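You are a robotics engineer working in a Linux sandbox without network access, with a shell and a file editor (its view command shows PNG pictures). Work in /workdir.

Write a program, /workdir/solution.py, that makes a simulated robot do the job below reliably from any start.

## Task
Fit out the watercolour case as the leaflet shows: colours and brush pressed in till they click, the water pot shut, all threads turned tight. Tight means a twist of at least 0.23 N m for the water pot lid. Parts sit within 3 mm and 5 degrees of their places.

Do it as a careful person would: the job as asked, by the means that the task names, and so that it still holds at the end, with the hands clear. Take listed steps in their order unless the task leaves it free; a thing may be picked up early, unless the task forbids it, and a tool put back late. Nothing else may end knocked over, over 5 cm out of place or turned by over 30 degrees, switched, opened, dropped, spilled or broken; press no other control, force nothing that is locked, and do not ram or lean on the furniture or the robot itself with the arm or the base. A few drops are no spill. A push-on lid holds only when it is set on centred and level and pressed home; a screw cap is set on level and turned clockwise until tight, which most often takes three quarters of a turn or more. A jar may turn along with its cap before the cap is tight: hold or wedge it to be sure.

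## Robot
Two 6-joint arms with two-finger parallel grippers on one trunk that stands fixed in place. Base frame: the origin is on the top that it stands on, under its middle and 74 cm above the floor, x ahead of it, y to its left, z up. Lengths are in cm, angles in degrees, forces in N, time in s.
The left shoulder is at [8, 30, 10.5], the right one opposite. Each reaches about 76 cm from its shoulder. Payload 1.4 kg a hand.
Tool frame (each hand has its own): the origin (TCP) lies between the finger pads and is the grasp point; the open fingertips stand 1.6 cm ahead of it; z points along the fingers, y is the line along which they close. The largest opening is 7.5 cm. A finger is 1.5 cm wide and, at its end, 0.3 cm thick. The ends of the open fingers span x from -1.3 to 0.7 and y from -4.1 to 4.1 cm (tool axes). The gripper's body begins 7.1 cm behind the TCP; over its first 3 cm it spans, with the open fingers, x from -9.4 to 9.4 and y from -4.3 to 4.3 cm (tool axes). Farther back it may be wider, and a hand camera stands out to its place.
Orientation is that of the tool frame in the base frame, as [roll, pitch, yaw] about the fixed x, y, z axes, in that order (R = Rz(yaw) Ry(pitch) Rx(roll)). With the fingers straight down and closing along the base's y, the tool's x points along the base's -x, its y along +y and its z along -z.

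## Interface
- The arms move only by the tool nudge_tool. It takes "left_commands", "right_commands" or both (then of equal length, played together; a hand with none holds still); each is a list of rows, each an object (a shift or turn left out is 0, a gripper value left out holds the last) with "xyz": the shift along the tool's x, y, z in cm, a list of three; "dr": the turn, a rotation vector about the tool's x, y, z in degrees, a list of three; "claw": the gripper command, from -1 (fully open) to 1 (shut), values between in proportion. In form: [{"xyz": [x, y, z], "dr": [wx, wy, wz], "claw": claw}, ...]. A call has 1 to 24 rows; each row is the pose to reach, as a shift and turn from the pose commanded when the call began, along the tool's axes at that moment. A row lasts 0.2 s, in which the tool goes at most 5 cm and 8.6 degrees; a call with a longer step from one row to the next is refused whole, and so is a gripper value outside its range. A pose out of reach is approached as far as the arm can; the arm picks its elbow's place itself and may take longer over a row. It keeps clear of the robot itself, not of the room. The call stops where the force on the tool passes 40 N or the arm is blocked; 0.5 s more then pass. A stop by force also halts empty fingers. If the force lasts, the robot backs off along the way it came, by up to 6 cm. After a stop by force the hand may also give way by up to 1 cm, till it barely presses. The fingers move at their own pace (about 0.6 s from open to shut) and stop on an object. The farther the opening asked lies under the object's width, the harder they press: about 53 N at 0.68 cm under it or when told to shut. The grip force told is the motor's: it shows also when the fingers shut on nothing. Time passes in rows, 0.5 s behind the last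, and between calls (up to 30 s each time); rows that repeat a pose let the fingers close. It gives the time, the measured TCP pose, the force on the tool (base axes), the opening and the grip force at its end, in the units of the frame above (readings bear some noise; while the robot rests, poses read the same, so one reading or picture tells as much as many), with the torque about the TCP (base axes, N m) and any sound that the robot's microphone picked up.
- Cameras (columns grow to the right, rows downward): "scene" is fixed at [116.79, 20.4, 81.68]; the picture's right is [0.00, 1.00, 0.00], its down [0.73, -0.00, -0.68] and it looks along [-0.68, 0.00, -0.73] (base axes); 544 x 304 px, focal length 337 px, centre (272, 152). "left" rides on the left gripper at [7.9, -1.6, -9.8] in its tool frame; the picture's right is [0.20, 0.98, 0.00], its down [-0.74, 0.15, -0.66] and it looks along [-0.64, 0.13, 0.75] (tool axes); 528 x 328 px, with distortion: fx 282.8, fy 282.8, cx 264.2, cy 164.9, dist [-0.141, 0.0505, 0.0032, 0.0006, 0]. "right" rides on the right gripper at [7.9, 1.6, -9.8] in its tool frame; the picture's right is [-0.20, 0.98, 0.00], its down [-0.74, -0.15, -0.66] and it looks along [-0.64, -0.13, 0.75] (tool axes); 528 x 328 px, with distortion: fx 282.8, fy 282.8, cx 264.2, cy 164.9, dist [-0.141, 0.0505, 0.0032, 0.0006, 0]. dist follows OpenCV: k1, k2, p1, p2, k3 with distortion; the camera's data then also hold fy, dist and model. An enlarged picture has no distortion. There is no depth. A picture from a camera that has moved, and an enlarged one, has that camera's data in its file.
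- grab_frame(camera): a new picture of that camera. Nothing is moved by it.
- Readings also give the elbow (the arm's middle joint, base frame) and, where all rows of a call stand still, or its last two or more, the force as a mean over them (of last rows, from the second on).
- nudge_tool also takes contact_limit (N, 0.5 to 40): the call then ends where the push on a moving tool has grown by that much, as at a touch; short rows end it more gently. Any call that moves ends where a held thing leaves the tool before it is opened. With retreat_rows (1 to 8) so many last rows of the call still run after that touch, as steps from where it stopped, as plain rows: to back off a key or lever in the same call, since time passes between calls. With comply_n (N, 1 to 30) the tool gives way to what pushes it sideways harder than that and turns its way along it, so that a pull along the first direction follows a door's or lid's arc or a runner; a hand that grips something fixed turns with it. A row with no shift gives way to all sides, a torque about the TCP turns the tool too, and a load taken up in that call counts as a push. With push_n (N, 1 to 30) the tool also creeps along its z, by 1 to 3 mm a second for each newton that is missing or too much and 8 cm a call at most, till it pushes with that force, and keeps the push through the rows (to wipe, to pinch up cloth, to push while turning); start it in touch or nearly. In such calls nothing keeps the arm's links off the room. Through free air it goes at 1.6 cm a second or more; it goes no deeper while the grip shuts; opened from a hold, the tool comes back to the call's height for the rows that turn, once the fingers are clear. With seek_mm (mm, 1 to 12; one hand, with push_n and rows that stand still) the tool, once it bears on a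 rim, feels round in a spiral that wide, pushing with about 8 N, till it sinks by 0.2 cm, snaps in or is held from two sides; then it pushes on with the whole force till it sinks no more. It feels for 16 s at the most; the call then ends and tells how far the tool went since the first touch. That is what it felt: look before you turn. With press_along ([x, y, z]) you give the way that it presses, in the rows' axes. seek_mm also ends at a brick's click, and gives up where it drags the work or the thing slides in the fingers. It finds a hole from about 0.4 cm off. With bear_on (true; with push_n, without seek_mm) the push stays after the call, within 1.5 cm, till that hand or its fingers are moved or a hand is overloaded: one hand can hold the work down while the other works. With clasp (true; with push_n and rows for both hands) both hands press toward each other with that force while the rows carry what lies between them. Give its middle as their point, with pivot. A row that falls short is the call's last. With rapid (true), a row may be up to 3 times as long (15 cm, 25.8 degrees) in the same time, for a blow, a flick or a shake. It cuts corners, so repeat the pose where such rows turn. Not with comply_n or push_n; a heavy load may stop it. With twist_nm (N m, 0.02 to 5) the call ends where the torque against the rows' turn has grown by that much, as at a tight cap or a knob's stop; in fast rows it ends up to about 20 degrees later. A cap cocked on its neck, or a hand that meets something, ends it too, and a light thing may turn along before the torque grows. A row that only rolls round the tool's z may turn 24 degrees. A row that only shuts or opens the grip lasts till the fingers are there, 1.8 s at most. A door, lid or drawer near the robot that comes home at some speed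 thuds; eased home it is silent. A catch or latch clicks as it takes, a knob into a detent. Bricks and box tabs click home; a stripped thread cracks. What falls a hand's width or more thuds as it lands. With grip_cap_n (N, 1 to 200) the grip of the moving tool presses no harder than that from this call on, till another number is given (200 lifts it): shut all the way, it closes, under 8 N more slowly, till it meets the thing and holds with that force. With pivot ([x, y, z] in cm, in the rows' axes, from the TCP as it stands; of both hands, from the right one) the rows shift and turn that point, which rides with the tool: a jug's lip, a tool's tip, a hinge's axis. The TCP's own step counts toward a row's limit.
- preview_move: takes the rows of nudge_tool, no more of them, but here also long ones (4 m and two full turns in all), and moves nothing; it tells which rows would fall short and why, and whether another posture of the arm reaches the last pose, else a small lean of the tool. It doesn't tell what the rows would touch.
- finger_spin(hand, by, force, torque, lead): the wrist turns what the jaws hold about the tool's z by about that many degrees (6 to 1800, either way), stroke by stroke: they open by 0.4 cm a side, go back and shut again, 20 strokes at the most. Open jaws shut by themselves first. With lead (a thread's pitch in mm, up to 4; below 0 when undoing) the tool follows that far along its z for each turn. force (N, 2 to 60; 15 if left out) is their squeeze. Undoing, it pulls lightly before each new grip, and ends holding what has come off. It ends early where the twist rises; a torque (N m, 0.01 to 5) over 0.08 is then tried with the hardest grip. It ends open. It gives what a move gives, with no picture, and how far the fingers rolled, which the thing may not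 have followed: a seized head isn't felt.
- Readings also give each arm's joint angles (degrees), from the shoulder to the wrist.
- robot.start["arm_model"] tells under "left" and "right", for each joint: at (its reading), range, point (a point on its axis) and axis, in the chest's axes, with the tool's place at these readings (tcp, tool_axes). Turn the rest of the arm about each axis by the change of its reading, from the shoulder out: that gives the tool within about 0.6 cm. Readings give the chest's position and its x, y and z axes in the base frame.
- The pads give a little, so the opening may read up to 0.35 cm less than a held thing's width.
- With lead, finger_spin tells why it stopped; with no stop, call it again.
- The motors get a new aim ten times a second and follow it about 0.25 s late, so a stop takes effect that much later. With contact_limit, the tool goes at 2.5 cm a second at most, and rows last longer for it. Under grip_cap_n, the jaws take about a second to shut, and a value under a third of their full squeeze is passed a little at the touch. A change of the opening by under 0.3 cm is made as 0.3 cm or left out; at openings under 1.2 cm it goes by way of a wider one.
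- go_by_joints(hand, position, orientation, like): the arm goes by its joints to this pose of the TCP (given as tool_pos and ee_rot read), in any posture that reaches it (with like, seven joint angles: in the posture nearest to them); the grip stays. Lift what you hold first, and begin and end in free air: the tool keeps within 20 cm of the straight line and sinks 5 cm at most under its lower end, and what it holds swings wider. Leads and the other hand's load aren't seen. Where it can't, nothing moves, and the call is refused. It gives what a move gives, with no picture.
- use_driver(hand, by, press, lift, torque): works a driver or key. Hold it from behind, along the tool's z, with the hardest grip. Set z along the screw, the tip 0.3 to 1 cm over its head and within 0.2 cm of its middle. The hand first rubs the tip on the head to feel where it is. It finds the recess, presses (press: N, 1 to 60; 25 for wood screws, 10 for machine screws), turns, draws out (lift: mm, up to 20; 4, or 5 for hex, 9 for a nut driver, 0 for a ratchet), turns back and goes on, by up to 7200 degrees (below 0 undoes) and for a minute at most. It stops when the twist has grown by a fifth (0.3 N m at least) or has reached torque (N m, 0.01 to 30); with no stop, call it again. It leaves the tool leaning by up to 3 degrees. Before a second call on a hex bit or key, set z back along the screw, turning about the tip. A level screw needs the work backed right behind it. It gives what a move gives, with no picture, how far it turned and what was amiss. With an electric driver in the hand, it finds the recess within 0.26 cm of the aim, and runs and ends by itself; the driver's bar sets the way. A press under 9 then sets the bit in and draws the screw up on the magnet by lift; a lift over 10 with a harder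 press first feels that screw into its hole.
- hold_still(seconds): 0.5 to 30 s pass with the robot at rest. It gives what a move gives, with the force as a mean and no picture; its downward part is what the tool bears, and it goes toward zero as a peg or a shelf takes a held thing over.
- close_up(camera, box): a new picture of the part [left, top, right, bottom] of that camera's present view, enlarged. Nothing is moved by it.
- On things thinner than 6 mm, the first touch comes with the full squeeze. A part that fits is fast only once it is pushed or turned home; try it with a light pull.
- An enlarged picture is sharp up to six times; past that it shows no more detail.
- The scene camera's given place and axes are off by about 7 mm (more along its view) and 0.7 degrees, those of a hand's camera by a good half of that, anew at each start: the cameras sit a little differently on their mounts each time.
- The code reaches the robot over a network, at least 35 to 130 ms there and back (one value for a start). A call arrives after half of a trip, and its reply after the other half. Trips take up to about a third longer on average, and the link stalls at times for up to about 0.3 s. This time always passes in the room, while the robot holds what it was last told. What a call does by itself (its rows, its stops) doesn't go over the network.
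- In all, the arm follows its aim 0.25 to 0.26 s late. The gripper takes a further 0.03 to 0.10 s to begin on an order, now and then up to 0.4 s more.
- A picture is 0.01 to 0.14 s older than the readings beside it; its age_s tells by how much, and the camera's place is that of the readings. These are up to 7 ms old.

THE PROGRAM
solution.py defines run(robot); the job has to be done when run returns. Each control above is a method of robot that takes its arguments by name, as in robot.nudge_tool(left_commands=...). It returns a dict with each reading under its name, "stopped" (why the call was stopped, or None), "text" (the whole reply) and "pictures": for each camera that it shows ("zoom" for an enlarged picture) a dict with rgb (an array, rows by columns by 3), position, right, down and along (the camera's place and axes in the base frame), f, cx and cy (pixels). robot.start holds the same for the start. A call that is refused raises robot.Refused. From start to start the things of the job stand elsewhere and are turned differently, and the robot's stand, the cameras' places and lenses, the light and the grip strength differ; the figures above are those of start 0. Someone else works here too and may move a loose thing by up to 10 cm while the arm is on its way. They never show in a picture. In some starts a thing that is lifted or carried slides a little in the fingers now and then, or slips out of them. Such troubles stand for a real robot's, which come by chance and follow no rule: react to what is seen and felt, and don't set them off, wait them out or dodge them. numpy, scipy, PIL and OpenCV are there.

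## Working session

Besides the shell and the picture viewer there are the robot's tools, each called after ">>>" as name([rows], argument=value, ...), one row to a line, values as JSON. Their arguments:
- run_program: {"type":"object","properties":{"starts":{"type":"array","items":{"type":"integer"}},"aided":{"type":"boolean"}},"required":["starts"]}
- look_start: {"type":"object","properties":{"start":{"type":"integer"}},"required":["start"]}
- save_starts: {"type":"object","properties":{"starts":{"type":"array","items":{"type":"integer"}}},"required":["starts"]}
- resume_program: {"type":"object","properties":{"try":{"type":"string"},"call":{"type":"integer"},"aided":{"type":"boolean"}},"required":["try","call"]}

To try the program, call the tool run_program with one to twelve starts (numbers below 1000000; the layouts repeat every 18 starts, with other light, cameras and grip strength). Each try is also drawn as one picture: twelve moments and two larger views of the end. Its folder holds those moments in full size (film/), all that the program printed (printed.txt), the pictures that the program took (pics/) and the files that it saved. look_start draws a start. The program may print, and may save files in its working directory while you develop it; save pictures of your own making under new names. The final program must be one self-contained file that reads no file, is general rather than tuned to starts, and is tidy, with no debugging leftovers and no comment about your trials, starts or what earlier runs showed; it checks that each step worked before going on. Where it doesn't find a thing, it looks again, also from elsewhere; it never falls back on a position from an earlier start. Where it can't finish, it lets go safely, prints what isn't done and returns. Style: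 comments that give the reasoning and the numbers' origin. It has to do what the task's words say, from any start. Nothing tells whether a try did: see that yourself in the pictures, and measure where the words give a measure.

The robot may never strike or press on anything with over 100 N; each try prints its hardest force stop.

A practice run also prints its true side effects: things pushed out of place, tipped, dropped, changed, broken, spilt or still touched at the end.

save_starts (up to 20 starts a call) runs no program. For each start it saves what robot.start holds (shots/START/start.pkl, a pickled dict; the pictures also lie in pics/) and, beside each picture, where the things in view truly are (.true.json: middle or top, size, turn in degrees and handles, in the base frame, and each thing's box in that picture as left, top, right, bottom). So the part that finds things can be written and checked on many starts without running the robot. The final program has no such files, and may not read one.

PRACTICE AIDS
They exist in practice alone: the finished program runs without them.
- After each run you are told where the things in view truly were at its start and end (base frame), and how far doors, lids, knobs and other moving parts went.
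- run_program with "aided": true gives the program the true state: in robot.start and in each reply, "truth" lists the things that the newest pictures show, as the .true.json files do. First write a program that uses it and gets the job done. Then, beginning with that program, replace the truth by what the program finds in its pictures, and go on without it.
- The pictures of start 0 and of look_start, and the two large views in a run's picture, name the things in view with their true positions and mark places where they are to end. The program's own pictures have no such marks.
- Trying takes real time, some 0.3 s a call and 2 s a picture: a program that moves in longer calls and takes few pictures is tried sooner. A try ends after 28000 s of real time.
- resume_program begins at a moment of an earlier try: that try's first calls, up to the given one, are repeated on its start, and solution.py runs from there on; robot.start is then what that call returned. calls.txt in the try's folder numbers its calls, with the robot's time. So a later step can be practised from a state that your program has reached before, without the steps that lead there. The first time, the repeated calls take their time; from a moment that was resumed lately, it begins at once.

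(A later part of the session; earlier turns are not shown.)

```bash
cd /workdir && cat src/c1_view.py src/c2_find.py
```

```text
# ======================================================================================
# Seeing
# ======================================================================================

class View:
    """A picture with its camera, whose pose T is in the base frame."""

    def __init__(self, picture):
        self.rgb = np.ascontiguousarray(picture["rgb"], np.float32)
        self.size = np.array(self.rgb.shape[1::-1])
        u, _, v = np.linalg.svd(np.array([picture["right"], picture["down"], picture["along"]]).T)
        self.T = pose(u @ v, picture["position"])
        self.f = np.array([picture["f"], picture.get("fy", picture["f"])])
        self.centre = np.array([picture["cx"], picture["cy"]]) - 0.5  # pixels count from their middle
        self.dist = np.array(picture.get("dist", [0] * 5), float)
        self.blocked = np.zeros(self.rgb.shape[:2], bool)

    def block(self, centres, radii):
        """Mark the pixels that these balls cover."""
        mask = self.blocked.astype(np.uint8)
        for centre, radius in zip(centres, radii):
            cv2.circle(mask, np.clip(self.pixels(centre), -9999, 9999).astype(int).tolist(), int(radius * self.scale(centre)), 1, -1)
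        self.blocked = mask > 0

    @property
    def eye(self):
        return self.T[:3, 3]

    def pixels(self, points):
        """Where points of the base frame show; far off the picture if they are out of sight."""
        p = (points - self.eye) @ self.T[:3, :3]
        depth = np.maximum(p[..., 2], 1e-3)
        x, y = p[..., 0] / depth, p[..., 1] / depth
        r = np.minimum(x * x + y * y, 2.5)  # the lens's polynomial holds only in its field
        k1, k2, p1, p2, k3 = self.dist
        g = 1 + r * (k1 + r * (k2 + r * k3))
        return np.stack([x * g + 2 * p1 * x * y + p2 * (r + 2 * x * x),
                         y * g + 2 * p2 * x * y + p1 * (r + 2 * y * y)], -1) * self.f + self.centre

    def rays(self, pixels):
        K = np.array([[self.f[0], 0, self.centre[0]], [0, self.f[1], self.centre[1]], [0, 0, 1]])
        flat = cv2.undistortPointsIter(np.array(pixels, float).reshape(-1, 1, 2), K, self.dist, None,
                                       None, (cv2.TERM_CRITERIA_COUNT, 12, 0))[:, 0]
        return (np.c_[flat, np.ones(len(flat))] @ self.T[:3, :3].T).reshape(*np.shape(pixels)[:-1], 3)

    def on_plane(self, pixels, height):
        """The points at this height that the pixels show."""
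        rays = self.rays(pixels)
        return self.eye + rays * ((height - self.eye[2]) / np.minimum(rays[..., 2:], -1e-3))

    def shows(self, points, border=0):
        at = self.pixels(points)
        return ((at >= border) & (at <= self.size - 1 - border)).all(-1)

    def sample(self, pixels, image=None):
        """The colours (or the values of another image) at these pixels; NaN off the picture."""
        image = self.rgb if image is None else image
        at = pixels.reshape(-1, 2).T[::-1]
        planes = [map_coordinates(plane, at, order=1, cval=np.nan)
                  for plane in np.moveaxis(np.atleast_3d(image), -1, 0)]
        return np.stack(planes, -1).reshape(pixels.shape[:-1] + image.shape[2:])

    def scale(self, point):
        """Pixels per cm at a point, across the line of sight."""
        return self.f[0] / max((point - self.eye) @ self.T[:3, 2], 1.0)


def around(T, reach, step, turn=0, turn_step=1):
    """Upright poses on a grid round T."""
    span, turns = np.arange(-reach, reach + 1e-6, step), np.arange(-turn, turn + 1e-6, turn_step)
    x, y, yaw = grid(span, span, turns)
    return T @ level(x, y, 0, yaw)


def leaflet_marks():
    """Points of the leaflet's frame, and how blue it is there: white 1, tan 0.55, brown 0.1. It
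    carries six pictures and a title; blue tells its white from these and from the table alike."""
    x, z = grid(np.arange(-20, 21, 2), np.arange(-3, 30, 2))
    blue = np.where(z < 0, 0.55, 1.0)
    for across, up, width, height, slant, shade in (
            (-13.6, 19.2, 11, 5.2, -11, 0.1), (0, 18.8, 11, 5.6, -11, 0.55), (13.6, 19.0, 11, 5.2, -11, 0.55),
            (-13.4, 5.2, 11, 5.2, -11, 0.55), (0.1, 6.9, 11, 5.2, -11, 0.1), (13.7, 6.4, 12.6, 7, 0, 0.1),
            (-5.2, 29, 29, 2, 0, 0.65)):
        inside = np.abs(np.c_[x - across, z - up] @ rot(2, slant)[:2, :2]) - [width / 2, height / 2]
        blue += (shade - 1) * np.clip(0.5 - inside.max(1) / 2, 0, 1)
    return np.where(z[:, None] < 0, np.c_[x, z, 0 * x], np.c_[x, 0 * x, z] @ rot(0, -LEAFLET_LEAN).T), blue


def find_leaflet(views, guesses):
    """The leaflet's best pose near the guesses, and how well it matches (1 at best)."""
    points, blue = leaflet_marks()
    middle = carry(guesses[len(guesses) // 2], UP * 12)

    def plane(view):
        """The view's blue, blurred by 0.7 cm, without the arms and the dark grey fingers and mast."""
        grey = (view.rgb.max(2) < 80) & (np.ptp(view.rgb, axis=2) < 16)
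        known = (~grey & ~view.blocked).astype(np.float32)
        total, weight = (cv2.GaussianBlur(a, (0, 0), 0.7 * view.f[0] / norm(middle - view.eye))
                         for a in (view.rgb[..., 2] * known, known))
        return np.where(weight > 0.6, total / np.maximum(weight, 0.6), np.nan)

    def match(poses):
        """The correlation with the marks, weighted by how many of them each view shows."""
        total, counts = 0, 0
        for view, image in zip(views, planes):
            seen = view.sample(view.pixels(carry(poses, points)), image)
            known = ~np.isnan(seen)
            known &= (carry(inv(poses @ pose(rot(0, -LEAFLET_LEAN))), view.eye)[:, 1] < 0)[:, None]
            count, seen = known.sum(1, keepdims=True), np.nan_to_num(seen) * known
            a = (seen - seen.sum(1, keepdims=True) / np.maximum(count, 1)) * known
            b = (blue - (blue * known).sum(1, keepdims=True) / np.maximum(count, 1)) * known
            total += count[:, 0] * (a * b).sum(1) / np.sqrt(((a * a).sum(1) + 2e4) * ((b * b).sum(1) + 0.5))
            counts += count[:, 0]
        return total / (counts + 40)

    planes = [plane(view) for view in views]
    scores = np.concatenate([match(part) for part in np.array_split(guesses, len(guesses) // 2000 + 1)])
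    near = np.concatenate([around(guesses[k], 1.5, 0.5, 6, 2) for k in np.argsort(-scores)[:8]])
    scores = match(near)
    return near[scores.argmax()], scores.max()


# The paints as the cameras show them beside a white of 255.
PAINTS = np.array([[252, 240, 50], [250, 158, 32], [228, 42, 32], [251, 168, 210], [121, 53, 174],
                   [42, 87, 217], [32, 190, 194], [71, 165, 42], [155, 86, 38], [42, 38, 38]], float)


def unlikeness(rgb, white):
    """How far colours are from each of the ten paints; about 1 for a fair match. The hue counts
    most, as the exposure is only known roughly."""
    a, b = np.nan_to_num(rgb, nan=255.0)[..., None, :] * (255 / white) + 25, PAINTS + 25
    top, paint_top = a.max(-1, keepdims=True), b.max(-1, keepdims=True)
    return ((a / top - b / paint_top) ** 2).sum(-1) / 0.2 ** 2 + (np.log(top / paint_top)[..., 0] / 0.3) ** 2


def well_colours(filled):
    """Where the colour of each well lies in the case's frame, and its size."""
    return (np.array([WELLS[c] + UP * (BLOCK[2] - SNAP) * (c in filled) for c in COLOURS]),
            np.array([PAINT if c in filled else LABEL for c in COLOURS]))


def find_case(view, guess, reach, turn, filled=()):
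    """Search round the guess for the pattern of the ten wells' colours on the brown board. Gives
    the best pose and its score, to which each colour that is there adds about 0.7."""
    step, pad = 0.4, 36  # cells of a top view; no part of the board lies over 36 cells from its middle
    cells = int(reach / step)
    span = step * np.arange(-cells - pad, cells + pad + 1)
    x, y = np.meshgrid(span + guess[0, 3], span + guess[1, 3], indexing="ij")
    spots = well_colours(filled)[0]
    white = np.percentile(view.rgb.max(2), 97)
    tops = {z: view.sample(view.pixels(np.stack([x, y, 0 * x + z], -1))).astype(np.float32) for z in set(spots[:, 2])}
    planes = {z: np.exp(-unlikeness(top, white) / 2).astype(np.float32) for z, top in tops.items()}
    # A colour counts by how much it stands out from its surroundings, so plain wood gives nothing.
    maps = [planes[z][..., k] for k, z in enumerate(spots[:, 2])]
    maps = [np.maximum(cv2.blur(m, (3, 3)) - cv2.blur(m, (11, 11)), 0) ** 0.5 for m in maps]
    # The bare board adds up to 1.5; its green is 0.6 of its red, that of the table 0.8.
    red, green, blue = np.moveaxis(np.nan_to_num(tops[min(tops)]), -1, 0)
    bare = [(x, y, 0) for x in (-11, -7, 0, 7, 11) for y in (-6, -4)] + [(x, y, 0) for x in (7, 12) for y in (-1, 6.4)]
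    brown = cv2.blur(((green < 0.7 * red) & (green > 0.4 * red) & (blue < 0.8 * green) & (red > 50)).astype(np.float32), (3, 3))
    spots, maps = np.r_[spots, bare], maps + [brown * 1.5 / len(bare)] * len(bare)
    best, n = (guess, -1), 2 * cells + 1
    for yaw in yaw_of(guess) + np.arange(-turn, turn + 0.1, 2.5):
        offsets = np.round(spots @ rot(2, yaw).T / step).astype(int) + pad
        total = sum(m[i:i + n, j:j + n] for m, (i, j, _) in zip(maps, offsets))
        i, j = np.unravel_index(total.argmax(), total.shape)
        if total[i, j] > best[1]:
            best = level(x[i + pad, 0], y[0, j + pad], 0, yaw), total[i, j]
    return best


def rectangle(size, counts=(5, 7)):
    """Points on the sides of a level rectangle, clear of its corners, and the sides' normals."""
    points, normals = [], []
    for axis, count in ((1, counts[0]), (0, counts[1])):
        for sign, along in itertools.product((-1, 1), np.linspace(-0.78, 0.78, count)):
            normals.append(np.eye(3)[axis] * sign)
            points.append((normals[-1] + np.eye(3)[1 - axis] * along) * np.r_[size, 0] / 2)
    return np.array(points), np.array(normals)


def across_outline(view, T, points, tangents, inside):
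    """The pixels of an outline's points (in the frame T), and its normals in the picture,
    which point away from the points inside."""
    at = view.pixels(carry(T, points))
    along = view.pixels(carry(T, points + 0.01 * tangents)) - at
    across = np.c_[-along[:, 1], along[:, 0]] / (norm(along, axis=1)[:, None] + 1e-9)
    return at, across * np.sign(((at - view.pixels(carry(T, inside))) * across).sum(1))[:, None]


def scan(view, at, across, reach, inner, outer, image=None):
    """Look across an outline for the step from the colour inner toward the colour outer. Gives
    the pixels found, and which of them can be trusted."""
    steps = np.arange(-np.ceil(reach) - 3, np.ceil(reach) + 3.1, 0.5)
    colours = view.sample(at[:, None] + across[:, None] * steps[:, None], image)
    shape = (len(at), colours.shape[2])
    inner, contrast = np.broadcast_to(inner, shape), np.broadcast_to(np.subtract(outer, inner), shape)
    size = np.maximum(norm(contrast, axis=1), 1)[:, None]
    mix = ((colours - inner[:, None]) * contrast[:, None]).sum(2) / size ** 2
    slope = np.nan_to_num(gaussian_filter1d(mix, 1.3, axis=1, order=1))
    # Of several steps the right one has the inner colour just behind it.
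    behind = np.nan_to_num(norm(colours - inner[:, None], axis=2) / size, nan=9)
    behind = np.minimum(np.roll(behind, 4, axis=1), np.roll(behind, 6, axis=1))
    rows, k = np.arange(len(at)), (slope * (behind < 0.33))[:, 6:-6].argmax(1) + 6
    before, peak, after = slope[rows, k - 1], slope[rows, k], slope[rows, k + 1]
    offset = steps[k] + 0.25 * (after - before) / np.maximum(2 * peak - before - after, 1e-6)
    rise = np.max([mix[rows, k + d] for d in (2, 3, 4, 5)], axis=0)
    good = (peak > 0.045) & (peak >= np.maximum(before, after)) & (behind[rows, k] < 0.33) & (rise > 0.5)
    return at + across * np.clip(offset, -reach - 1, reach + 1)[:, None], good


class Fit:
    """A thing's pose T, fitted to the edges of a picture; share is the part of its outline that
    was found where it should be."""

    def __init__(self, view, T, edges, spread, reach, slack=1.0):
        """edges(T, reach) gives outline points in the thing's frame, their normals in the picture
        and what scan found. spread is how far T may be off (shifts and turns in its own frame),
        reach the same in pixels, and slack how many pixels the outline's shape may be off."""
        # A seventh unknown: blur moves an edge toward its dark side, by 0.35 pixels or so.
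        spread, x = np.r_[np.maximum(spread, 1e-4), 0.12], np.zeros(7)
        self.T, self.share = T, 0.0
        for window in np.maximum((reach, reach / 2, 0, 0), slack + np.array([1.5, 1.5, 1.5, 0.5])):
            points, across, found, good = edges(self.T, window)
            self.agree = np.zeros(len(good), bool)
            if good.sum() < 6:
                return

            def misses(x):
                at = view.pixels(carry(T @ twist(x * spread), points[good]))
                return ((at - found[good]) * across[good]).sum(1) - 0.35 + x[6] * spread[6]

            # Gauss-Newton, with less weight on edges that lie far from the outline.
            for _ in range(4):
                r = misses(x)
                J = np.array([misses(x + 0.01 * e) - r for e in np.eye(7)]).T / 0.01
                soft = max(0.3 * slack, 1.5 * np.median(np.abs(r)))
                weight = 1 / (1 + (r / soft) ** 2) / (2 * soft) ** 2
                H = J.T @ (J * weight[:, None])
                x = x - np.linalg.solve(H + np.eye(7), J.T @ (weight * r) + x)
            self.T = T @ twist(x * spread)
        r = np.abs(misses(x))
        self.agree[good] = r < slack
        self.share, self.error, self.strain = self.agree.mean(), np.median(r), norm(x)
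        self.covariance = (inv(H + np.eye(7)) * np.outer(spread, spread))[:6, :6]


def colour_within(view, T, centre, size):
    x, y = grid(np.linspace(-0.25, 0.25, 3) * size[0], np.linspace(-0.3, 0.3, 5) * size[1])
    colours = view.sample(view.pixels(carry(T, centre + np.c_[x, y, 0 * x])))
    return np.median(np.nan_to_num(colours, nan=128), axis=0)


def white_round(view, T, centre, size):
    """The colour of the white rim, 0.15 cm wide, round a patch of paint."""
    points = np.concatenate([rectangle(size + k)[0] for k in (0.05, 0.15, 0.25)]) + centre
    colours = np.nan_to_num(view.sample(view.pixels(carry(T, points))))
    return np.maximum(colours[np.argsort(-colours.min(1))[2:14]].mean(0), 1)


def fit_patches(view, T, centres, sizes, spread, reach):
    """Fit the outlines of white-rimmed patches of colour that lie level in the frame T."""
    sides = [rectangle(size) for size in sizes]
    points = np.concatenate([p + centre for (p, _), centre in zip(sides, centres)])
    normals, count = np.concatenate([n for _, n in sides]), len(sides[0][0])

    def edges(T, window):
        inner = np.array([colour_within(view, T, c, s) for c, s in zip(centres, sizes)])
        white = np.max([white_round(view, T, c, s) for c, s in zip(centres, sizes)], axis=0)
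        at, across = across_outline(view, T, points, np.cross(UP, normals), points - 0.1 * normals)
        return points, across, *scan(view, at, across, window, np.repeat(inner, count, 0), white)

    return Fit(view, T, edges, spread, reach)


def fit_block(view, T, spread, reach):
    return fit_patches(view, T, [UP * BLOCK[2]], [PAINT], spread, reach)


def paint_of(view, T):
    """How unlike each of the ten paints the top of the block at T is."""
    return unlikeness(*(f(view, T, UP * BLOCK[2], PAINT) for f in (colour_within, white_round)))


# What is dark about the lid (all of it) and the pot (its mouth): circles, as (radius, height).
DARK = {"lid": [(LID_RADIUS, 0.0), (LID_RADIUS, LID_HEIGHT)], "pot": [(MOUTH_RADIUS, POT_HEIGHT)],
        "shut pot": [(LID_RADIUS, LID_SHUT), (LID_RADIUS, LID_SHUT + LID_HEIGHT)]}


def silhouette(view, T, name):
    """The points of the dark circles that lie on their common outline, and the outline's area."""
    spokes = heading(np.arange(0, 360, 10))
    points = np.concatenate([radius * spokes + UP * z for radius, z in DARK[name]])
    at = view.pixels(carry(T, points)).astype(np.float32)
    hull = cv2.convexHull(at, returnPoints=False)[:, 0]
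    return points[hull], cv2.contourArea(at[hull])


def fit_round(view, T, name, spread, reach):
    middle = UP * np.mean([z for _, z in DARK[name]])
    red = view.rgb[..., :1]  # wood, metal and white are all bright in red

    def edges(T, window):
        points = silhouette(view, T, name)[0]
        at, across = across_outline(view, T, points, np.cross(UP, points), 0 * points + middle)
        inner = np.median(np.nan_to_num(view.sample(view.pixels(carry(T, (points + middle) / 2)), red)))
        return points, across, *scan(view, at, across, window, [inner], [2 * inner + 50], red)

    # The pot's rim, 0.2 cm wide, shines in some places and is dark in others.
    return Fit(view, T, edges, spread, reach, max(0.13 * view.scale(T[:3, 3]) * (name == "pot"), 1))


def redness(view):
    """Low for the brush's red handle, high for wood, white and dark things."""
    return 255 * (view.rgb[..., 1:2] + 12) / (view.rgb[..., :1] + 12)


def fit_brush(view, T, spread, reach):
    """Fit the red handle: its two long sides, where it is a plain cylinder, and both its ends."""
    image, axis = redness(view), UP * BRUSH_RADIUS
    along = np.outer(np.linspace(BRUSH_ENDS[0] + 2.8, HANDLE_END - 0.4, 16), [1, 0, 0]) + axis

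    def edges(T, window):
        eye = carry(inv(T), view.eye)
        side = np.cross([1, 0, 0], eye - axis)
        side /= norm(side)
        front = np.cross(side, [1, 0, 0])
        # At each end the outline follows the rim's near half, or the far half if that end faces the camera.
        rim = [np.cos(a) * front + np.sin(a) * side for a in np.radians([-30, -15, 0, 15, 30])]
        ends = [(x * np.eye(3)[0] + axis + radius * np.array(rim) * far, x * 0.9)
                for x, radius, far in ((BRUSH_ENDS[0], 0.45, -1 if eye[0] < BRUSH_ENDS[0] else 1),
                                       (HANDLE_END, BRUSH_RADIUS, 1))]
        points = np.concatenate([along + BRUSH_RADIUS * side, along - BRUSH_RADIUS * side] + [p for p, _ in ends])
        tangents = np.r_[np.tile([1, 0, 0], (32, 1)), np.tile(np.cross([1, 0, 0], rim), (2, 1))]
        inside = np.concatenate([along, along] + [p * [0, 1, 1] + [x, 0, 0] for p, x in ends])
        at, across = across_outline(view, T, points, tangents, inside)
        inner = np.percentile(np.nan_to_num(view.sample(view.pixels(carry(T, along)), image), nan=255), 20)
        return points, across, *scan(view, at, across, window, [inner], [inner + 110], image)

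    return Fit(view, T, edges, spread, reach)


def spots(view, image, thresholds, height, areas):
    """Spots of an image that lie under a threshold: their outlines in pixels, and on the plane at
    this height, if their area there is in range."""
    for threshold in thresholds:
        contours, nesting = cv2.findContours((image < threshold).astype(np.uint8), cv2.RETR_CCOMP, cv2.CHAIN_APPROX_NONE)
        for contour, nest in zip(contours, nesting[0] if contours else ()):
            contour = contour[:, 0]
            if nest[3] >= 0 or not 14 < len(contour) < 900 or contour.min() == 0 or (contour == view.size - 1).any():
                continue
            out = contour - contour.mean(0)  # a contour runs half a pixel inside the edge
            contour = (contour + 0.5 * out / np.maximum(norm(out, axis=1), 1)[:, None])[::len(out) // 60 + 1]
            flat = view.on_plane(contour, height)[:, :2].astype(np.float32)
            if areas[0] < cv2.contourArea(flat) < areas[1]:
                yield contour.astype(np.float32), flat


def grounded(view, T, height):
    """The upright pose on the table at which a thing's point of that height shows as it does at T."""
    top = view.on_plane(view.pixels(carry(T, UP * height)), height)
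    return level(top[0], top[1], 0, yaw_of(T))


def find_blocks(view, hidden):
    """The blocks that stand upright on the table, as (pose, paint_of). hidden tells for a point
    whether something else is seen there."""
    found, tried = [], []
    for channel in (2, 1, 0):
        for _, flat in spots(view, view.rgb[..., channel], (50, 75, 100, 130, 165, 185, 205, 228), BLOCK[2], (3, 8)):
            centre, sides, angle = cv2.minAreaRect(flat)
            T = level(*centre, 0, angle + 90 * (sides[0] > sides[1]))
            if (np.abs(np.sort(sides) / PAINT - 1).max() > 0.3 or cv2.contourArea(flat) < 0.74 * np.prod(sides)
                    or any(norm(T[:3, 3] - B[:3, 3]) < 1.5 for B, _ in found)
                    or sum(norm(T[:3, 3] - p) < 1 for p in tried) > 2 or hidden(carry(T, UP * BLOCK[2]))):
                continue
            tried.append(T[:3, 3])
            fit = fit_block(view, T, (1, 1, 0.02 * view.eye[2], 1, 1, 15), 3)
            if fit.share >= 0.7 and paint_of(view, fit.T).min() < 5:
                found.append((grounded(view, fit.T, BLOCK[2]), paint_of(view, fit.T)))
    return found


def find_round(view, hidden, names):
    """Which of these round things stand on the table, as (name, pose, misfit)."""
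    found = []
    for contour, flat in spots(view, view.rgb.max(2), (45, 65, 90, 115), 1.0, (5, 45)):
        area, fits = cv2.contourArea(contour), []
        if area < 0.9 * cv2.contourArea(cv2.convexHull(contour)):
            continue
        for name in names:
            height = np.mean([z for _, z in DARK[name]])
            top = view.on_plane(np.array(cv2.minAreaRect(contour)[0]), height)
            T = level(top[0], top[1])
            if abs(np.log(area / silhouette(view, T, name)[1])) < 0.3 and not hidden(top):
                fit = fit_round(view, T, name, (1, 1, 0.025 * view.eye[2], 0, 0, 0), 3)
                if fit.share > 0.75 and fit.strain < 5:
                    fits.append((name, grounded(view, fit.T, height), fit.error + 1 - fit.share + 0.05 * fit.strain))
        found += sorted(fits, key=lambda f: f[2])[:1]
    return found


def shows_hair(view, T):
    """Whether the brush's hair is where this pose puts it: brown, and darker than both its sides."""
    x, y = grid([6.8, 7.2, 7.6], [0, -1.3, 1.3])
    hair, left, right = view.sample(view.pixels(carry(T, np.c_[x, y, 0 * x + BRUSH_RADIUS]))).reshape(3, 3, 3).mean(0)
    return hair[0] > 1.3 * hair[2] and hair[1] < 0.75 * left[1] and hair[1] < 0.75 * right[1]


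def find_brush(view, hidden):
    """The brush on its rest or on the table, as (pose, misfit)."""
    found, length = [], HANDLE_END - BRUSH_ENDS[0]
    for height, turn in itertools.product((REST_HEIGHT, 0.0), (0, 180)):
        for _, flat in spots(view, redness(view)[..., 0], (90, 110, 130), height + BRUSH_RADIUS, (8, 32)):
            centre, sides, angle = cv2.minAreaRect(flat)
            if abs(max(sides) / length - 1) > 0.15 or min(sides) > 2.8 or hidden(np.r_[centre, height + BRUSH_RADIUS]):
                continue
            T = level(*centre, height, angle + 90 * (sides[0] < sides[1]) + turn) @ level(-(HANDLE_END + BRUSH_ENDS[0]) / 2, 0)
            fit = fit_brush(view, T, (1, 1, 0.3, 0, 0.5, 5), 4)
            if fit.share > 0.6 and shows_hair(view, fit.T):
                # From afar both heights fit alike; the rest is then the likelier.
                misfit = 1 - fit.share + abs(fit.T[2, 3] - height) + 0.15 * (height == 0)
                found.append((level(*fit.T[:2, 3], height, yaw_of(fit.T)), misfit))
    return found


def find_foot_plates(view):
    """The shift in pixels that lays the outlines of the arms' dark foot plates onto the picture."""
    points, normals = rectangle(FOOT_PLATE, (4, 10))
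    inner, outer = (view.pixels(np.concatenate([points + k * normals + at * [1, 1, 0] + 0.5 * UP for at in WAIST.values()]))
                    for k in (-0.7, 0.7))
    shifts = np.array(grid(*[np.arange(-16, 16.1, 0.5)] * 2)).T  # three times the camera's 0.7 degrees
    inner, outer = (view.sample(at + shifts[:, None]) for at in (inner, outer))
    wood = np.clip((outer[..., 0] - outer[..., 2]) / 40, 0, 1)
    score = np.nansum(np.clip(outer[..., 0] / (inner[..., 0] + 20) - 1, 0, 1) * wood, axis=1)
    return shifts[(score - (shifts ** 2).sum(1) / 100).argmax()]
```

```bash
cd /workdir && cat src/c3_held.py src/e_plan.py src/f_hand.py
```

```text
def edges_of(name, eye):
    """The edges of a held thing that an eye (in its frame) can see, each as six points."""
    t = np.linspace(-1, 1, 6)[:, None]
    if name in COLOURS:
        # Front is the upright face toward the eye, which stays bright between the fingers. The
        # block's edges are rounded, so its outline lies a little inside its box.
        k = np.abs(eye[:2]).argmax()
        front, side = np.eye(3)[k] * np.sign(eye[k]), np.eye(3)[1 - k]
        depth, width, top = BLOCK[k] / 2, BLOCK[1 - k] / 2, UP * BLOCK[2]
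        across, rim = t * side * (width - 0.4), (BLOCK[0] - PAINT[0]) / 2
        return np.array([top + front * (depth - rim) + across, top - front * (depth - 0.05) + across,
                         front * (depth - 0.05) + 0.05 * UP + across]
                        + [top + s * side * (width - rim) + front * (depth - 0.8 + 0.5 * t) for s in (1, -1)]
                        + [top / 2 * (1 + 0.6 * t) + s * side * (width - 0.02) + front * (depth - 0.02) for s in (1, -1)])

    # Round things: the near half of each lower rim, and the far part of the upper one.
    def arcs(radius, height, angles):
        return [radius * heading(bearing(eye) + angle + 14 * t[:, 0]) + UP * height for angle in angles]

    if name == "pot":
        return np.array(arcs(MOUTH_RADIUS, POT_HEIGHT, (0, 30, -30, 60, -60, 165, -165)) + arcs(POT_RADIUS, 0.1, (0, 30, -30)))
    rims = arcs(LID_RADIUS, HEIGHTS[name] - LID_HEIGHT, (0, 30, -30, 58, -58)) + arcs(LID_RADIUS, HEIGHTS[name], (165, -165))
    return np.array(rims + arcs(POT_RADIUS, 0.1, (0, 30, -30) if name == "shut pot" else ()))


def find_in_hand(view, tool_pose, name, in_hand):
    """Where a thing sits between the fingers, which let it slide and tip only in their own plane,
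    and how strong its edges are there (over 0.4 when it is seen)."""
    # Steps of colour count relative to the brightness around, so that shade doesn't matter.
    light = cv2.GaussianBlur(view.rgb.mean(2), (0, 0), 4)[..., None] + 25
    slopes = np.concatenate(np.gradient(cv2.GaussianBlur(view.rgb, (0, 0), 0.6), axis=(1, 0)), axis=2) / light
    pads = pose(p=(0, 0, 0.95))
    points = carry(inv(pads) @ in_hand, edges_of(name, carry(inv(tool_pose @ in_hand), view.eye)).reshape(-1, 3))
    best = np.zeros(4)
    for steps, counts in (((0.1, 0.1, 0.1, 6), (10, 1, 8, 4)), ((0.04, 0.04, 0.05, 2), (3, 2, 3, 2)), ((0.02, 0.02, 0.02, 1), (2, 1, 2, 1))):
        slides = best + np.array(grid(*(step * np.arange(-n, n + 1) for step, n in zip(steps, counts)))).T
        moves = pads @ pose(rot(1, slides[:, 3]), slides[:, :3])
        at = view.pixels(carry(tool_pose @ moves, points)).reshape(len(moves), -1, 6, 2)
        along = np.gradient(at, axis=2)
        along /= norm(along, axis=-1, keepdims=True) + 1e-9
        seen = np.nan_to_num(view.sample(at, slopes))
        across = seen[..., :3] * along[..., 1:] - seen[..., 3:] * along[..., :1]
        strength = np.sqrt(norm(across.mean(2), axis=-1)).mean(1)
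        # It most likely sits where it was gripped; a slide has to show clearly.
        k = (strength - 0.02 * np.minimum(np.abs(slides) / [0.3, 0.2, 0.15, 2], 2).sum(1)).argmax()
        best = slides[k]
    return moves[k] @ inv(pads) @ in_hand, strength[k]


# ======================================================================================
# Keeping clear: the robot keeps its arms off itself, but not off the room.
# ======================================================================================

CAMERA_IN_TOOL = {side: np.array([7.85, 1.6 * sign, -9.75]) for side, sign in MIRROR.items()}
# Balls (x, thickness, z, radius) along the two edges of a finger, from pictures of the hand: it
# is a flat triangle, straight on the camera's side and spreading to x = -9.4 on the other.
FINGER = np.array([[0.45, 0.15, 1.3, 0.2], [0.45, 0.25, 0.3, 0.3], [0.4, 0.35, -0.8, 0.4],
                   [0.3, 0.55, -2.2, 0.6], [0.0, 0.9, -4.0, 1.0], [-0.3, 1.2, -6.0, 1.3],
                   [-0.3, 0.15, 1.3, 0.2], [-0.9, 0.25, 0.3, 0.3], [-1.5, 0.35, -0.8, 0.4],
                   [-2.4, 0.55, -2.2, 0.6], [-4.2, 0.9, -4.0, 1.0], [-6.0, 1.2, -5.8, 1.3],
                   [-8.2, 1.2, -6.5, 1.3]])
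RAIL = np.array([[x, y, -8.5, 1.4] for x in (-7.5, -4, -0.5) for y in (-2.9, 2.9)])
MOTOR = np.array([[-4.4, 0, z, 3.2] for z in (-11, -14, -17, -20)])
# The robot's own fixed parts: the mast between the arms, and each arm's column and foot plate.
MAST = solid(pose(), (0, 0, 10), (0, 0, 10), 5.5)
COLUMNS = {side: [solid(pose(), (*at[:2], 7), (0, 0, 7), 6.0),
                  solid(pose(), (*at[:2], 1), (*FOOT_PLATE / 2, 1))] for side, at in WAIST.items()}


def hand_balls(side, opening):
    """Balls in the tool frame that cover a hand; the twelve at the fingers' ends come first."""
    fingers = np.concatenate([(FINGER + [0, opening / 2, 0, 0]) * [1, s, 1, 1] for s in (1, -1)])
    fingers = fingers[np.argsort(fingers[:, 2] < -1, kind="stable")]
    camera = CAMERA_IN_TOOL[side]
    stalk = [[*(camera + k * (np.array([-2, 0, -13]) - camera)), r]
             for k, r in ((0, 1.6), (0.35, 1.0), (0.65, 1.0))]
    return np.concatenate([fingers, RAIL, MOTOR, stalk])


def arm_balls(base, q, balls):
    """Centres and radii of the hand's balls, then of nine along the arm, in the base frame."""
    shoulder, elbow, wrist, T = links(base, q)
    along = [elbow + k * (wrist - elbow) for k in (1, 0.8, 0.6, 0.4, 0.2, 0)]
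    along += [shoulder + k * (elbow - shoulder) for k in (0.8, 0.6, 0.4)]
    return (np.concatenate([carry(T, balls[:, :3]), np.stack(along, -2)], -2),
            np.r_[balls[:, 3], 4.2, 4, 4, 4.5, 5, 5, 4, 4, 4])


def distance(points, obstacle):
    to_box, half, radius, margin = obstacle
    d = np.abs(carry(to_box, points)) - half
    across = np.hypot(np.maximum(d[..., 0], 0), np.maximum(d[..., 1], 0)) - radius
    across += np.minimum(np.maximum(d[..., 0], d[..., 1]), 0)
    return (np.hypot(np.maximum(across, 0), np.maximum(d[..., 2], 0))
            + np.minimum(np.maximum(across, d[..., 2]), 0) - margin)


class Space:
    """What one arm, with a given opening and load, has to keep clear of."""

    def __init__(self, hand, opening, obstacles, other, load=None):
        self.side, self.base, self.obstacles = hand.side, hand.base, obstacles
        self.other_arm = other and arm_balls(other.base, other.q, hand_balls(other.side, other.opening))
        self.balls = hand_balls(hand.side, opening)
        self.fine = 12  # the balls that do the work, and so may come close
        if load is not None:
            self.balls, self.fine = np.concatenate([load, self.balls]), 12 + len(load)

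    def gaps(self, q):
        """For each posture, the clearance of the fingertips with the load, and of the rest."""
        q = np.atleast_2d(q)
        result = np.full((2, len(q)), -99.0)
        valid = np.flatnonzero(leeway(q) >= 0)
        for part in np.array_split(valid, len(valid) // 500 + 1) if len(valid) else ():
            points, radii = arm_balls(self.base, q[part], self.balls)
            gap = points[..., 2].copy()
            for obstacle in self.obstacles + [MAST]:
                gap = np.minimum(gap, distance(points, obstacle))
            for side, column in COLUMNS.items():
                n = len(self.balls) if side == self.side else len(radii)
                for obstacle in column:
                    gap[:, :n] = np.minimum(gap[:, :n], distance(points[:, :n], obstacle))
            # Its own upper arm is in the way of the hand when the arm is folded.
            n = len(self.balls)
            own = norm(points[:, :n, None] - points[:, None, -3:], axis=-1).min(-1) - 3.5
            gap[:, :n] = np.minimum(gap[:, :n], own)
            if self.other_arm and norm(points[:, ::4, None] - self.other_arm[0][::3], axis=-1).min() < 30:
                centres, sizes = self.other_arm
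                gap = np.minimum(gap, (norm(points[:, :, None] - centres, axis=-1) - sizes).min(-1))
            gap -= radii
            result[:, part] = gap[:, :self.fine].min(1), gap[:, self.fine:].min(1)
        return result

    def gap(self, q):
        return self.gaps(q).min(0)

    def dense(self, corners):
        """A way through these postures, in steps of 3 degrees at the most."""
        way = [corners[0][None]]
        for a, b in zip(corners, corners[1:]):
            way.append(np.linspace(a, b, int(np.abs(b - a).max() / 3) + 2)[1:])
        return np.concatenate(way)

    def route(self, start, goal, margin):
        """A way between two postures that keeps the margin. Where an end of it lies closer to
        something than that, the way has to draw off from there steadily."""
        ends = np.array([start, goal])
        tips, end_gaps = forward(self.base, ends)[:, :3, 3], self.gaps(ends)

        def clear(way):
            away = norm(forward(self.base, way)[:, None, :3, 3] - tips, axis=-1)
            need = (end_gaps[:, None] - 0.3 + 0.15 * away).min(-1)
            return (self.gaps(way) >= np.minimum(need, margin)).all()

        straight = self.dense([start, goal])
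        arch = np.sin(np.linspace(0, np.pi, len(straight)))[:, None] ** 0.7 * UP
        for height in (0, 2, 4, 7, 11):
            way = inverse(self.base, shifted(forward(self.base, straight), height * arch))
            way = straight if height == 0 else self.dense(way) if leeway(way).min() > 0 else None
            if way is not None and clear(way):
                return way
        # Else two trees of postures grow toward each other. They stay between the waist angles
        # of the ends, give or take 12 degrees, and fold the arm rather than stretch it, since
        # furniture beside the table is not known.
        low = np.maximum(np.minimum(*ends) - [12, 50, 30, 60, 30, 60], LOWEST + 4)
        high = np.minimum(np.maximum(*ends) + [12, 5, 40, 30, 30, 60], HIGHEST - 4)
        rng = np.random.default_rng(0)
        trees, weight = ([[start]], [[goal]]), np.array([1, 1, 1, 0.6, 0.5, 0.3])

        def grow(tree, toward, step):
            branch = tree[norm((np.array([b[-1] for b in tree]) - toward) * weight, axis=1).argmin()]
            move = toward - branch[-1]
            new = branch[-1] + move * min(1, step / max(norm(move * weight), 1e-6))
            if clear(self.dense([branch[-1], new])):
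                tree.append(branch + [new])
                return True
            return False

        for turn in range(1500):
            one, other = trees[turn % 2], trees[1 - turn % 2]
            if grow(one, rng.uniform(low, high), rng.uniform(8, 30)) and grow(other, one[-1][-1], 999):
                corners, way = trees[0][-1] + trees[1][-1][-2::-1], [start]
                while len(corners) > 1:
                    far = next(k for k in range(len(corners) - 1, 0, -1)
                               if k == 1 or clear(self.dense([corners[0], corners[k]])))
                    corners = corners[far:]
                    way.append(corners[0])
                return self.dense(way)
        raise Trouble("no clear way for the arm")


# ======================================================================================
# Moving a hand. The joints stop short of their aim by their friction, and the motors' readings
# are off by some degrees; both are learnt while the program runs.
# ======================================================================================

def plain(values):
    return [float(v) for v in values]


# What sets the true arm apart from its readings, with the likely values and their spreads: each
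# joint's zero, the sag of four joints under gravity, each joint's play, the camera's mount (shift
# and turn), and the stand (height, roll, pitch). The waist's zero only turns the whole map.
ZERO, SAG, PLAY, MOUNT, STAND = (slice(a, b) for a, b in itertools.pairwise((0, 6, 10, 16, 22, 25)))
LIKELY = np.r_[[0] * 6, [0.3] * 4, -0.14, -0.06, -0.02, -0.11, -0.14, -0.1, [0] * 9]
SPREAD = np.r_[0, [2.5] * 5, [0.6] * 4, [0.1] * 6, [0.35] * 3, [0.5] * 3, 0.4, 0.7, 0.7]
STIFFNESS = np.radians([80, 80, 80, 10, 10, 10])  # N m for a degree of each joint, from touches


def gravity_levers(q):
    """The weight's torque on shoulder, elbow, wrist pitch and wrist yaw, scaled to about 1."""
    shoulder, elbow, wrist, T = links(pose(), q)
    hand, out = carry(T, [-4.4, 0, -11]), heading(q[..., 0])
    s, e, w, h = ((p * out).sum(-1) for p in (shoulder, elbow, wrist, hand))
    return np.stack([(h + 0.7 * w + 1.2 * e - 2.9 * s) / 100, (h + 0.7 * w - 1.7 * e) / 50, (h - w) / 12,
                     ((hand - wrist) * np.cross(UP, out)).sum(-1) / 6], -1)


def joint_errors(errors, read, sense):
    """True less read joint angles; sense tells which way each joint has moved last."""
    result = errors[ZERO] + errors[PLAY] * sense + 0 * read
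    result[..., 1:5] += errors[SAG] * gravity_levers(read)
    return result


def true_base(errors, side):
    height, roll, pitch = errors[STAND]
    return pose(p=WAIST[side]) @ twist([0, 0, height, roll, pitch, 0])


class Listener:
    """The robot's controls; it collects the sounds, which any reply may bring."""

    def __init__(self, robot):
        self.robot, self.start, self.heard = robot, robot.start, []

    def __getattr__(self, control):
        def call(**arguments):
            reply = getattr(self.robot, control)(**arguments)
            self.heard += [line for line in reply["text"].splitlines() if line.startswith("heard")]
            return reply
        return call


class Hand:
    def __init__(self, robot, side):
        self.robot, self.side = robot, side
        self.errors, self.nominal = LIKELY.copy(), pose(p=WAIST[side])
        self.frame = np.eye(4)  # from this arm's map to the one in use
        # How far each joint trails its aim when it has moved up, and down.
        self.lag = np.array([[0.45, 1.2, 1.0, 1.35, 1.0, 0.85]] * 2)
        self.aim, self.read, self.sense = None, None, np.zeros(6)
        self.take(robot.start)
        self.mount = inv(self.read_pose) @ View(robot.start["pictures"][side]).T
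        self.grip = 1 - self.opening / 3.75

    def take(self, reply):
        """Note the readings of a reply."""
        self.reply, before = reply, self.read
        turn = Rotation.from_euler("xyz", reply[self.side + "_ee_rot"], degrees=True).as_matrix()
        self.read_pose = pose(turn, reply[self.side + "_tool_pos"])
        j, s = reply[self.side + "_joint angles"], MIRROR[self.side]
        self.read = np.array([s * j[0], j[1], j[3], j[4], s * (j[5] - 90), s * j[6]])
        fine = inverse(self.nominal, self.read_pose)  # the pose is told with more digits
        if np.abs(fine - self.read).max() < 0.2:
            self.read = fine
        if before is not None:
            self.sense = np.clip(self.sense + (self.read - before) / 0.12, -1, 1)
        self.opening = reply[self.side + "_gripper_width"]
        return reply

    @property
    def base(self):
        return self.frame @ true_base(self.errors, self.side)

    @property
    def q(self):
        """The true joint angles."""
        return self.read + joint_errors(self.errors, self.read, self.sense)

    @property
    def pose(self):
        return forward(self.base, self.q)

    def camera(self, errors, read, sense):
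        true = read + joint_errors(errors, read, sense)
        return forward(self.frame @ true_base(errors, self.side), true) @ self.mount @ twist(errors[MOUNT])

    def fit(self, sights, split):
        """The errors with which these sights of the case (readings, senses, its pose in the camera's
        frame) agree best, if it was moved before the one numbered split. Gives the misfit, split,
        the errors, and the case's first and last pose."""
        read, sense, seen = (np.array(column) for column in zip(*sights))
        ends = (self.camera(self.errors, read, sense) @ seen)[[0, -1]]
        ends, count = level(ends[:, 0, 3], ends[:, 1, 3], 0, yaw_of(ends)), len(LIKELY)

        def unpack(x):
            dx, dy, turn = x[count:].reshape(2, 3).T
            cases = (ends @ level(dx, dy, 0, turn))[(np.arange(len(sights)) >= split).astype(int)]
            return LIKELY + SPREAD * x[:count], cases

        def misses(x):
            errors, cases = unpack(x)
            off = untwist(inv(cases) @ self.camera(errors, read, sense) @ seen)
            return np.r_[x[:count], x[count:] / 100, (off / [0.1, 0.1, 0.1, 0.25, 0.25, 0.25]).ravel()]  # a picture's scatter

        result = least_squares(misses, np.zeros(count + 6), loss="soft_l1")
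        errors, cases = unpack(result.x)
        return result.cost + 8 * (split > 0), split, errors, cases[0], cases[-1]

    def look(self):
        """A picture, with the camera's true pose."""
        view = View(self.robot.grab_frame(camera=self.side)["pictures"][self.side])
        view.T = self.camera(self.errors, self.read, self.sense)
        return view

    def anchor(self):
        """Rows count from the commanded pose, which can't be read: set it to a known one."""
        T = self.read_pose
        angles = Rotation.from_matrix(T[:3, :3]).as_euler("xyz", degrees=True)
        self.take(self.robot.go_by_joints(hand=self.side, position=plain(T[:3, 3]), orientation=plain(angles),
                                          like=plain(self.reply[self.side + "_joint angles"])))
        self.aim = T

    def command(self, aims, **options):
        """Command the motors to these angles in turn; tells why it stopped, if it did."""
        if self.aim is None:
            self.anchor()
        poses, way = forward(self.nominal, np.clip(aims, LOWEST + 0.3, HIGHEST - 0.3)), []
        for a, b in zip([self.aim, *poses], poses):
            step = untwist(inv(a) @ b)
            count = int(max(norm(step[:3]) / 4.9, norm(step[3:]) / 8.4)) + 1  # a row's limits
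            way += list(between(a, b, np.arange(1, count + 1) / count))
        for k in range(0, len(way), 24):
            part = way[k:k + 24]
            rows = [{"xyz": plain(s[:3]), "dr": plain(s[3:]), "claw": float(np.clip(self.grip, -1, 1))}
                    for s in untwist(inv(self.aim) @ np.array(part))]
            self.take(self.robot.nudge_tool(**{self.side + "_commands": rows}, **options))
            self.aim = part[-1]
            if self.reply["stopped"]:
                self.aim = None
                return self.reply["stopped"]
        return None

    @property
    def aims(self):
        """The angles that the motors are commanded to."""
        if self.aim is None:
            self.anchor()
        aims = inverse(self.nominal, self.aim)
        return self.read if np.isnan(aims).any() else aims

    def follow(self, way, pace=1.0, press=0.0, **options):
        """Move through these true postures, each joint led by its lag and its play; with press,
        bear down with that force (N) on the way."""
        way = np.concatenate([self.q[None], np.atleast_2d(way)])
        poses = forward(self.base, way)
        steps = untwist(inv(poses[:-1]) @ poses[1:])
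        rows = np.r_[0, np.cumsum(np.maximum(norm(steps[:, :3], axis=1) / 3.6, norm(steps[:, 3:], axis=1) / 6.5) / pace + 1e-6)]
        marks = np.linspace(0, rows[-1], int(rows[-1]) + 2)[1:]
        at, sense, moved, aims = self.q, self.sense, np.zeros(6, bool), []
        for q in np.stack([np.interp(marks, rows, joint) for joint in way.T], -1):
            moves = np.abs(q - at) > 0.08
            sense, at, moved = np.where(moves, np.sign(q - at), sense), np.where(moves, q, at), moved | moves
            wanted = q - joint_errors(self.errors, q - joint_errors(self.errors, q, sense), sense)
            # A joint that is to stay is aimed at the middle of its friction, where it won't creep.
            aims.append(wanted + np.where(moved, np.where(sense > 0, self.lag[0], -self.lag[1]), (self.lag[0] - self.lag[1]) / 2))
            if press:
                aims[-1] += self.strain(q, -press * UP)
        stopped = self.command(np.array(aims + aims[-1:]), **options)
        self.sense = np.where(moved, sense, self.sense)
        self.miss = np.where(moved, wanted - self.read, 0)
        return stopped

    def learn(self):
        """After a move through free air, take in by how much the joints missed. Near its own body
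        and at full stretch the robot departs from the command; that says nothing about friction,
        and the commanded pose is then unknown."""
        if np.abs(self.miss).max() > 1.6:
            self.aim = None
        elif 35 < self.read[2] < 130:
            miss = 0.5 * np.clip(self.miss, -0.5, 0.5)
            self.lag = np.clip(self.lag + [miss * (self.sense > 0), -miss * (self.sense < 0)], 0.1, 2.5)

    def reaches(self, poses):
        """Whether the robot would let the tool go through these poses."""
        Q = inverse(self.base, poses)
        aims = forward(self.nominal, Q - joint_errors(self.errors, Q, 0))
        if self.aim is None:
            self.anchor()
        rows = [{"xyz": plain(s[:3]), "dr": plain(s[3:])} for s in untwist(inv(self.aim) @ aims)]
        return "every row is in reach" in self.robot.preview_move(**{self.side + "_commands": rows})["text"]

    def line(self, goal):
        """The postures on the TCP's straight way to a pose."""
        step = untwist(inv(self.pose) @ goal)
        count = int(max(norm(step[:3]), norm(step[3:]) / 3)) + 1
        way = inverse(self.base, between(self.pose, goal, np.arange(1, count + 1) / count))
        if leeway(way).min() < 0:
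            raise Trouble("the way leaves the arm's reach")
        return way

    def move(self, goal, pace=0.5):
        """Go straight to a pose, through free air."""
        if self.follow(self.line(goal), pace):
            raise Trouble("the hand met something: " + self.reply["stopped"])
        self.learn()

    def settle(self, goal, within=0.1):
        """The same, and again until the TCP is that near; tells how near it got."""
        for _ in range(4):
            self.move(goal)
            if norm(self.pose[:3, 3] - goal[:3, 3]) < within:
                break
        return norm(self.pose[:3, 3] - goal[:3, 3])

    def strain(self, q, forces):
        """A joint is a spring: how far past its place it is to be aimed for a force (N, base axes)."""
        return np.degrees(forces @ jacobian(self.base, q)[:3]) / 100 / STIFFNESS

    def bear(self, forces):
        """With the tool on something, exert these forces in turn, over and above the joints' friction."""
        beyond = self.strain(self.q, np.array(forces))
        return self.command(self.read + beyond + np.clip(beyond / 0.3, -1, 1) * self.lag.mean(0))

    def relax(self):
        """Stop pressing."""
        self.command(self.read + (self.lag[:1] - self.lag[1:]) / 2)

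    def set_opening(self, opening, **options):
        self.grip = 1 - opening / 3.75
        self.command([self.aims], **options)
```

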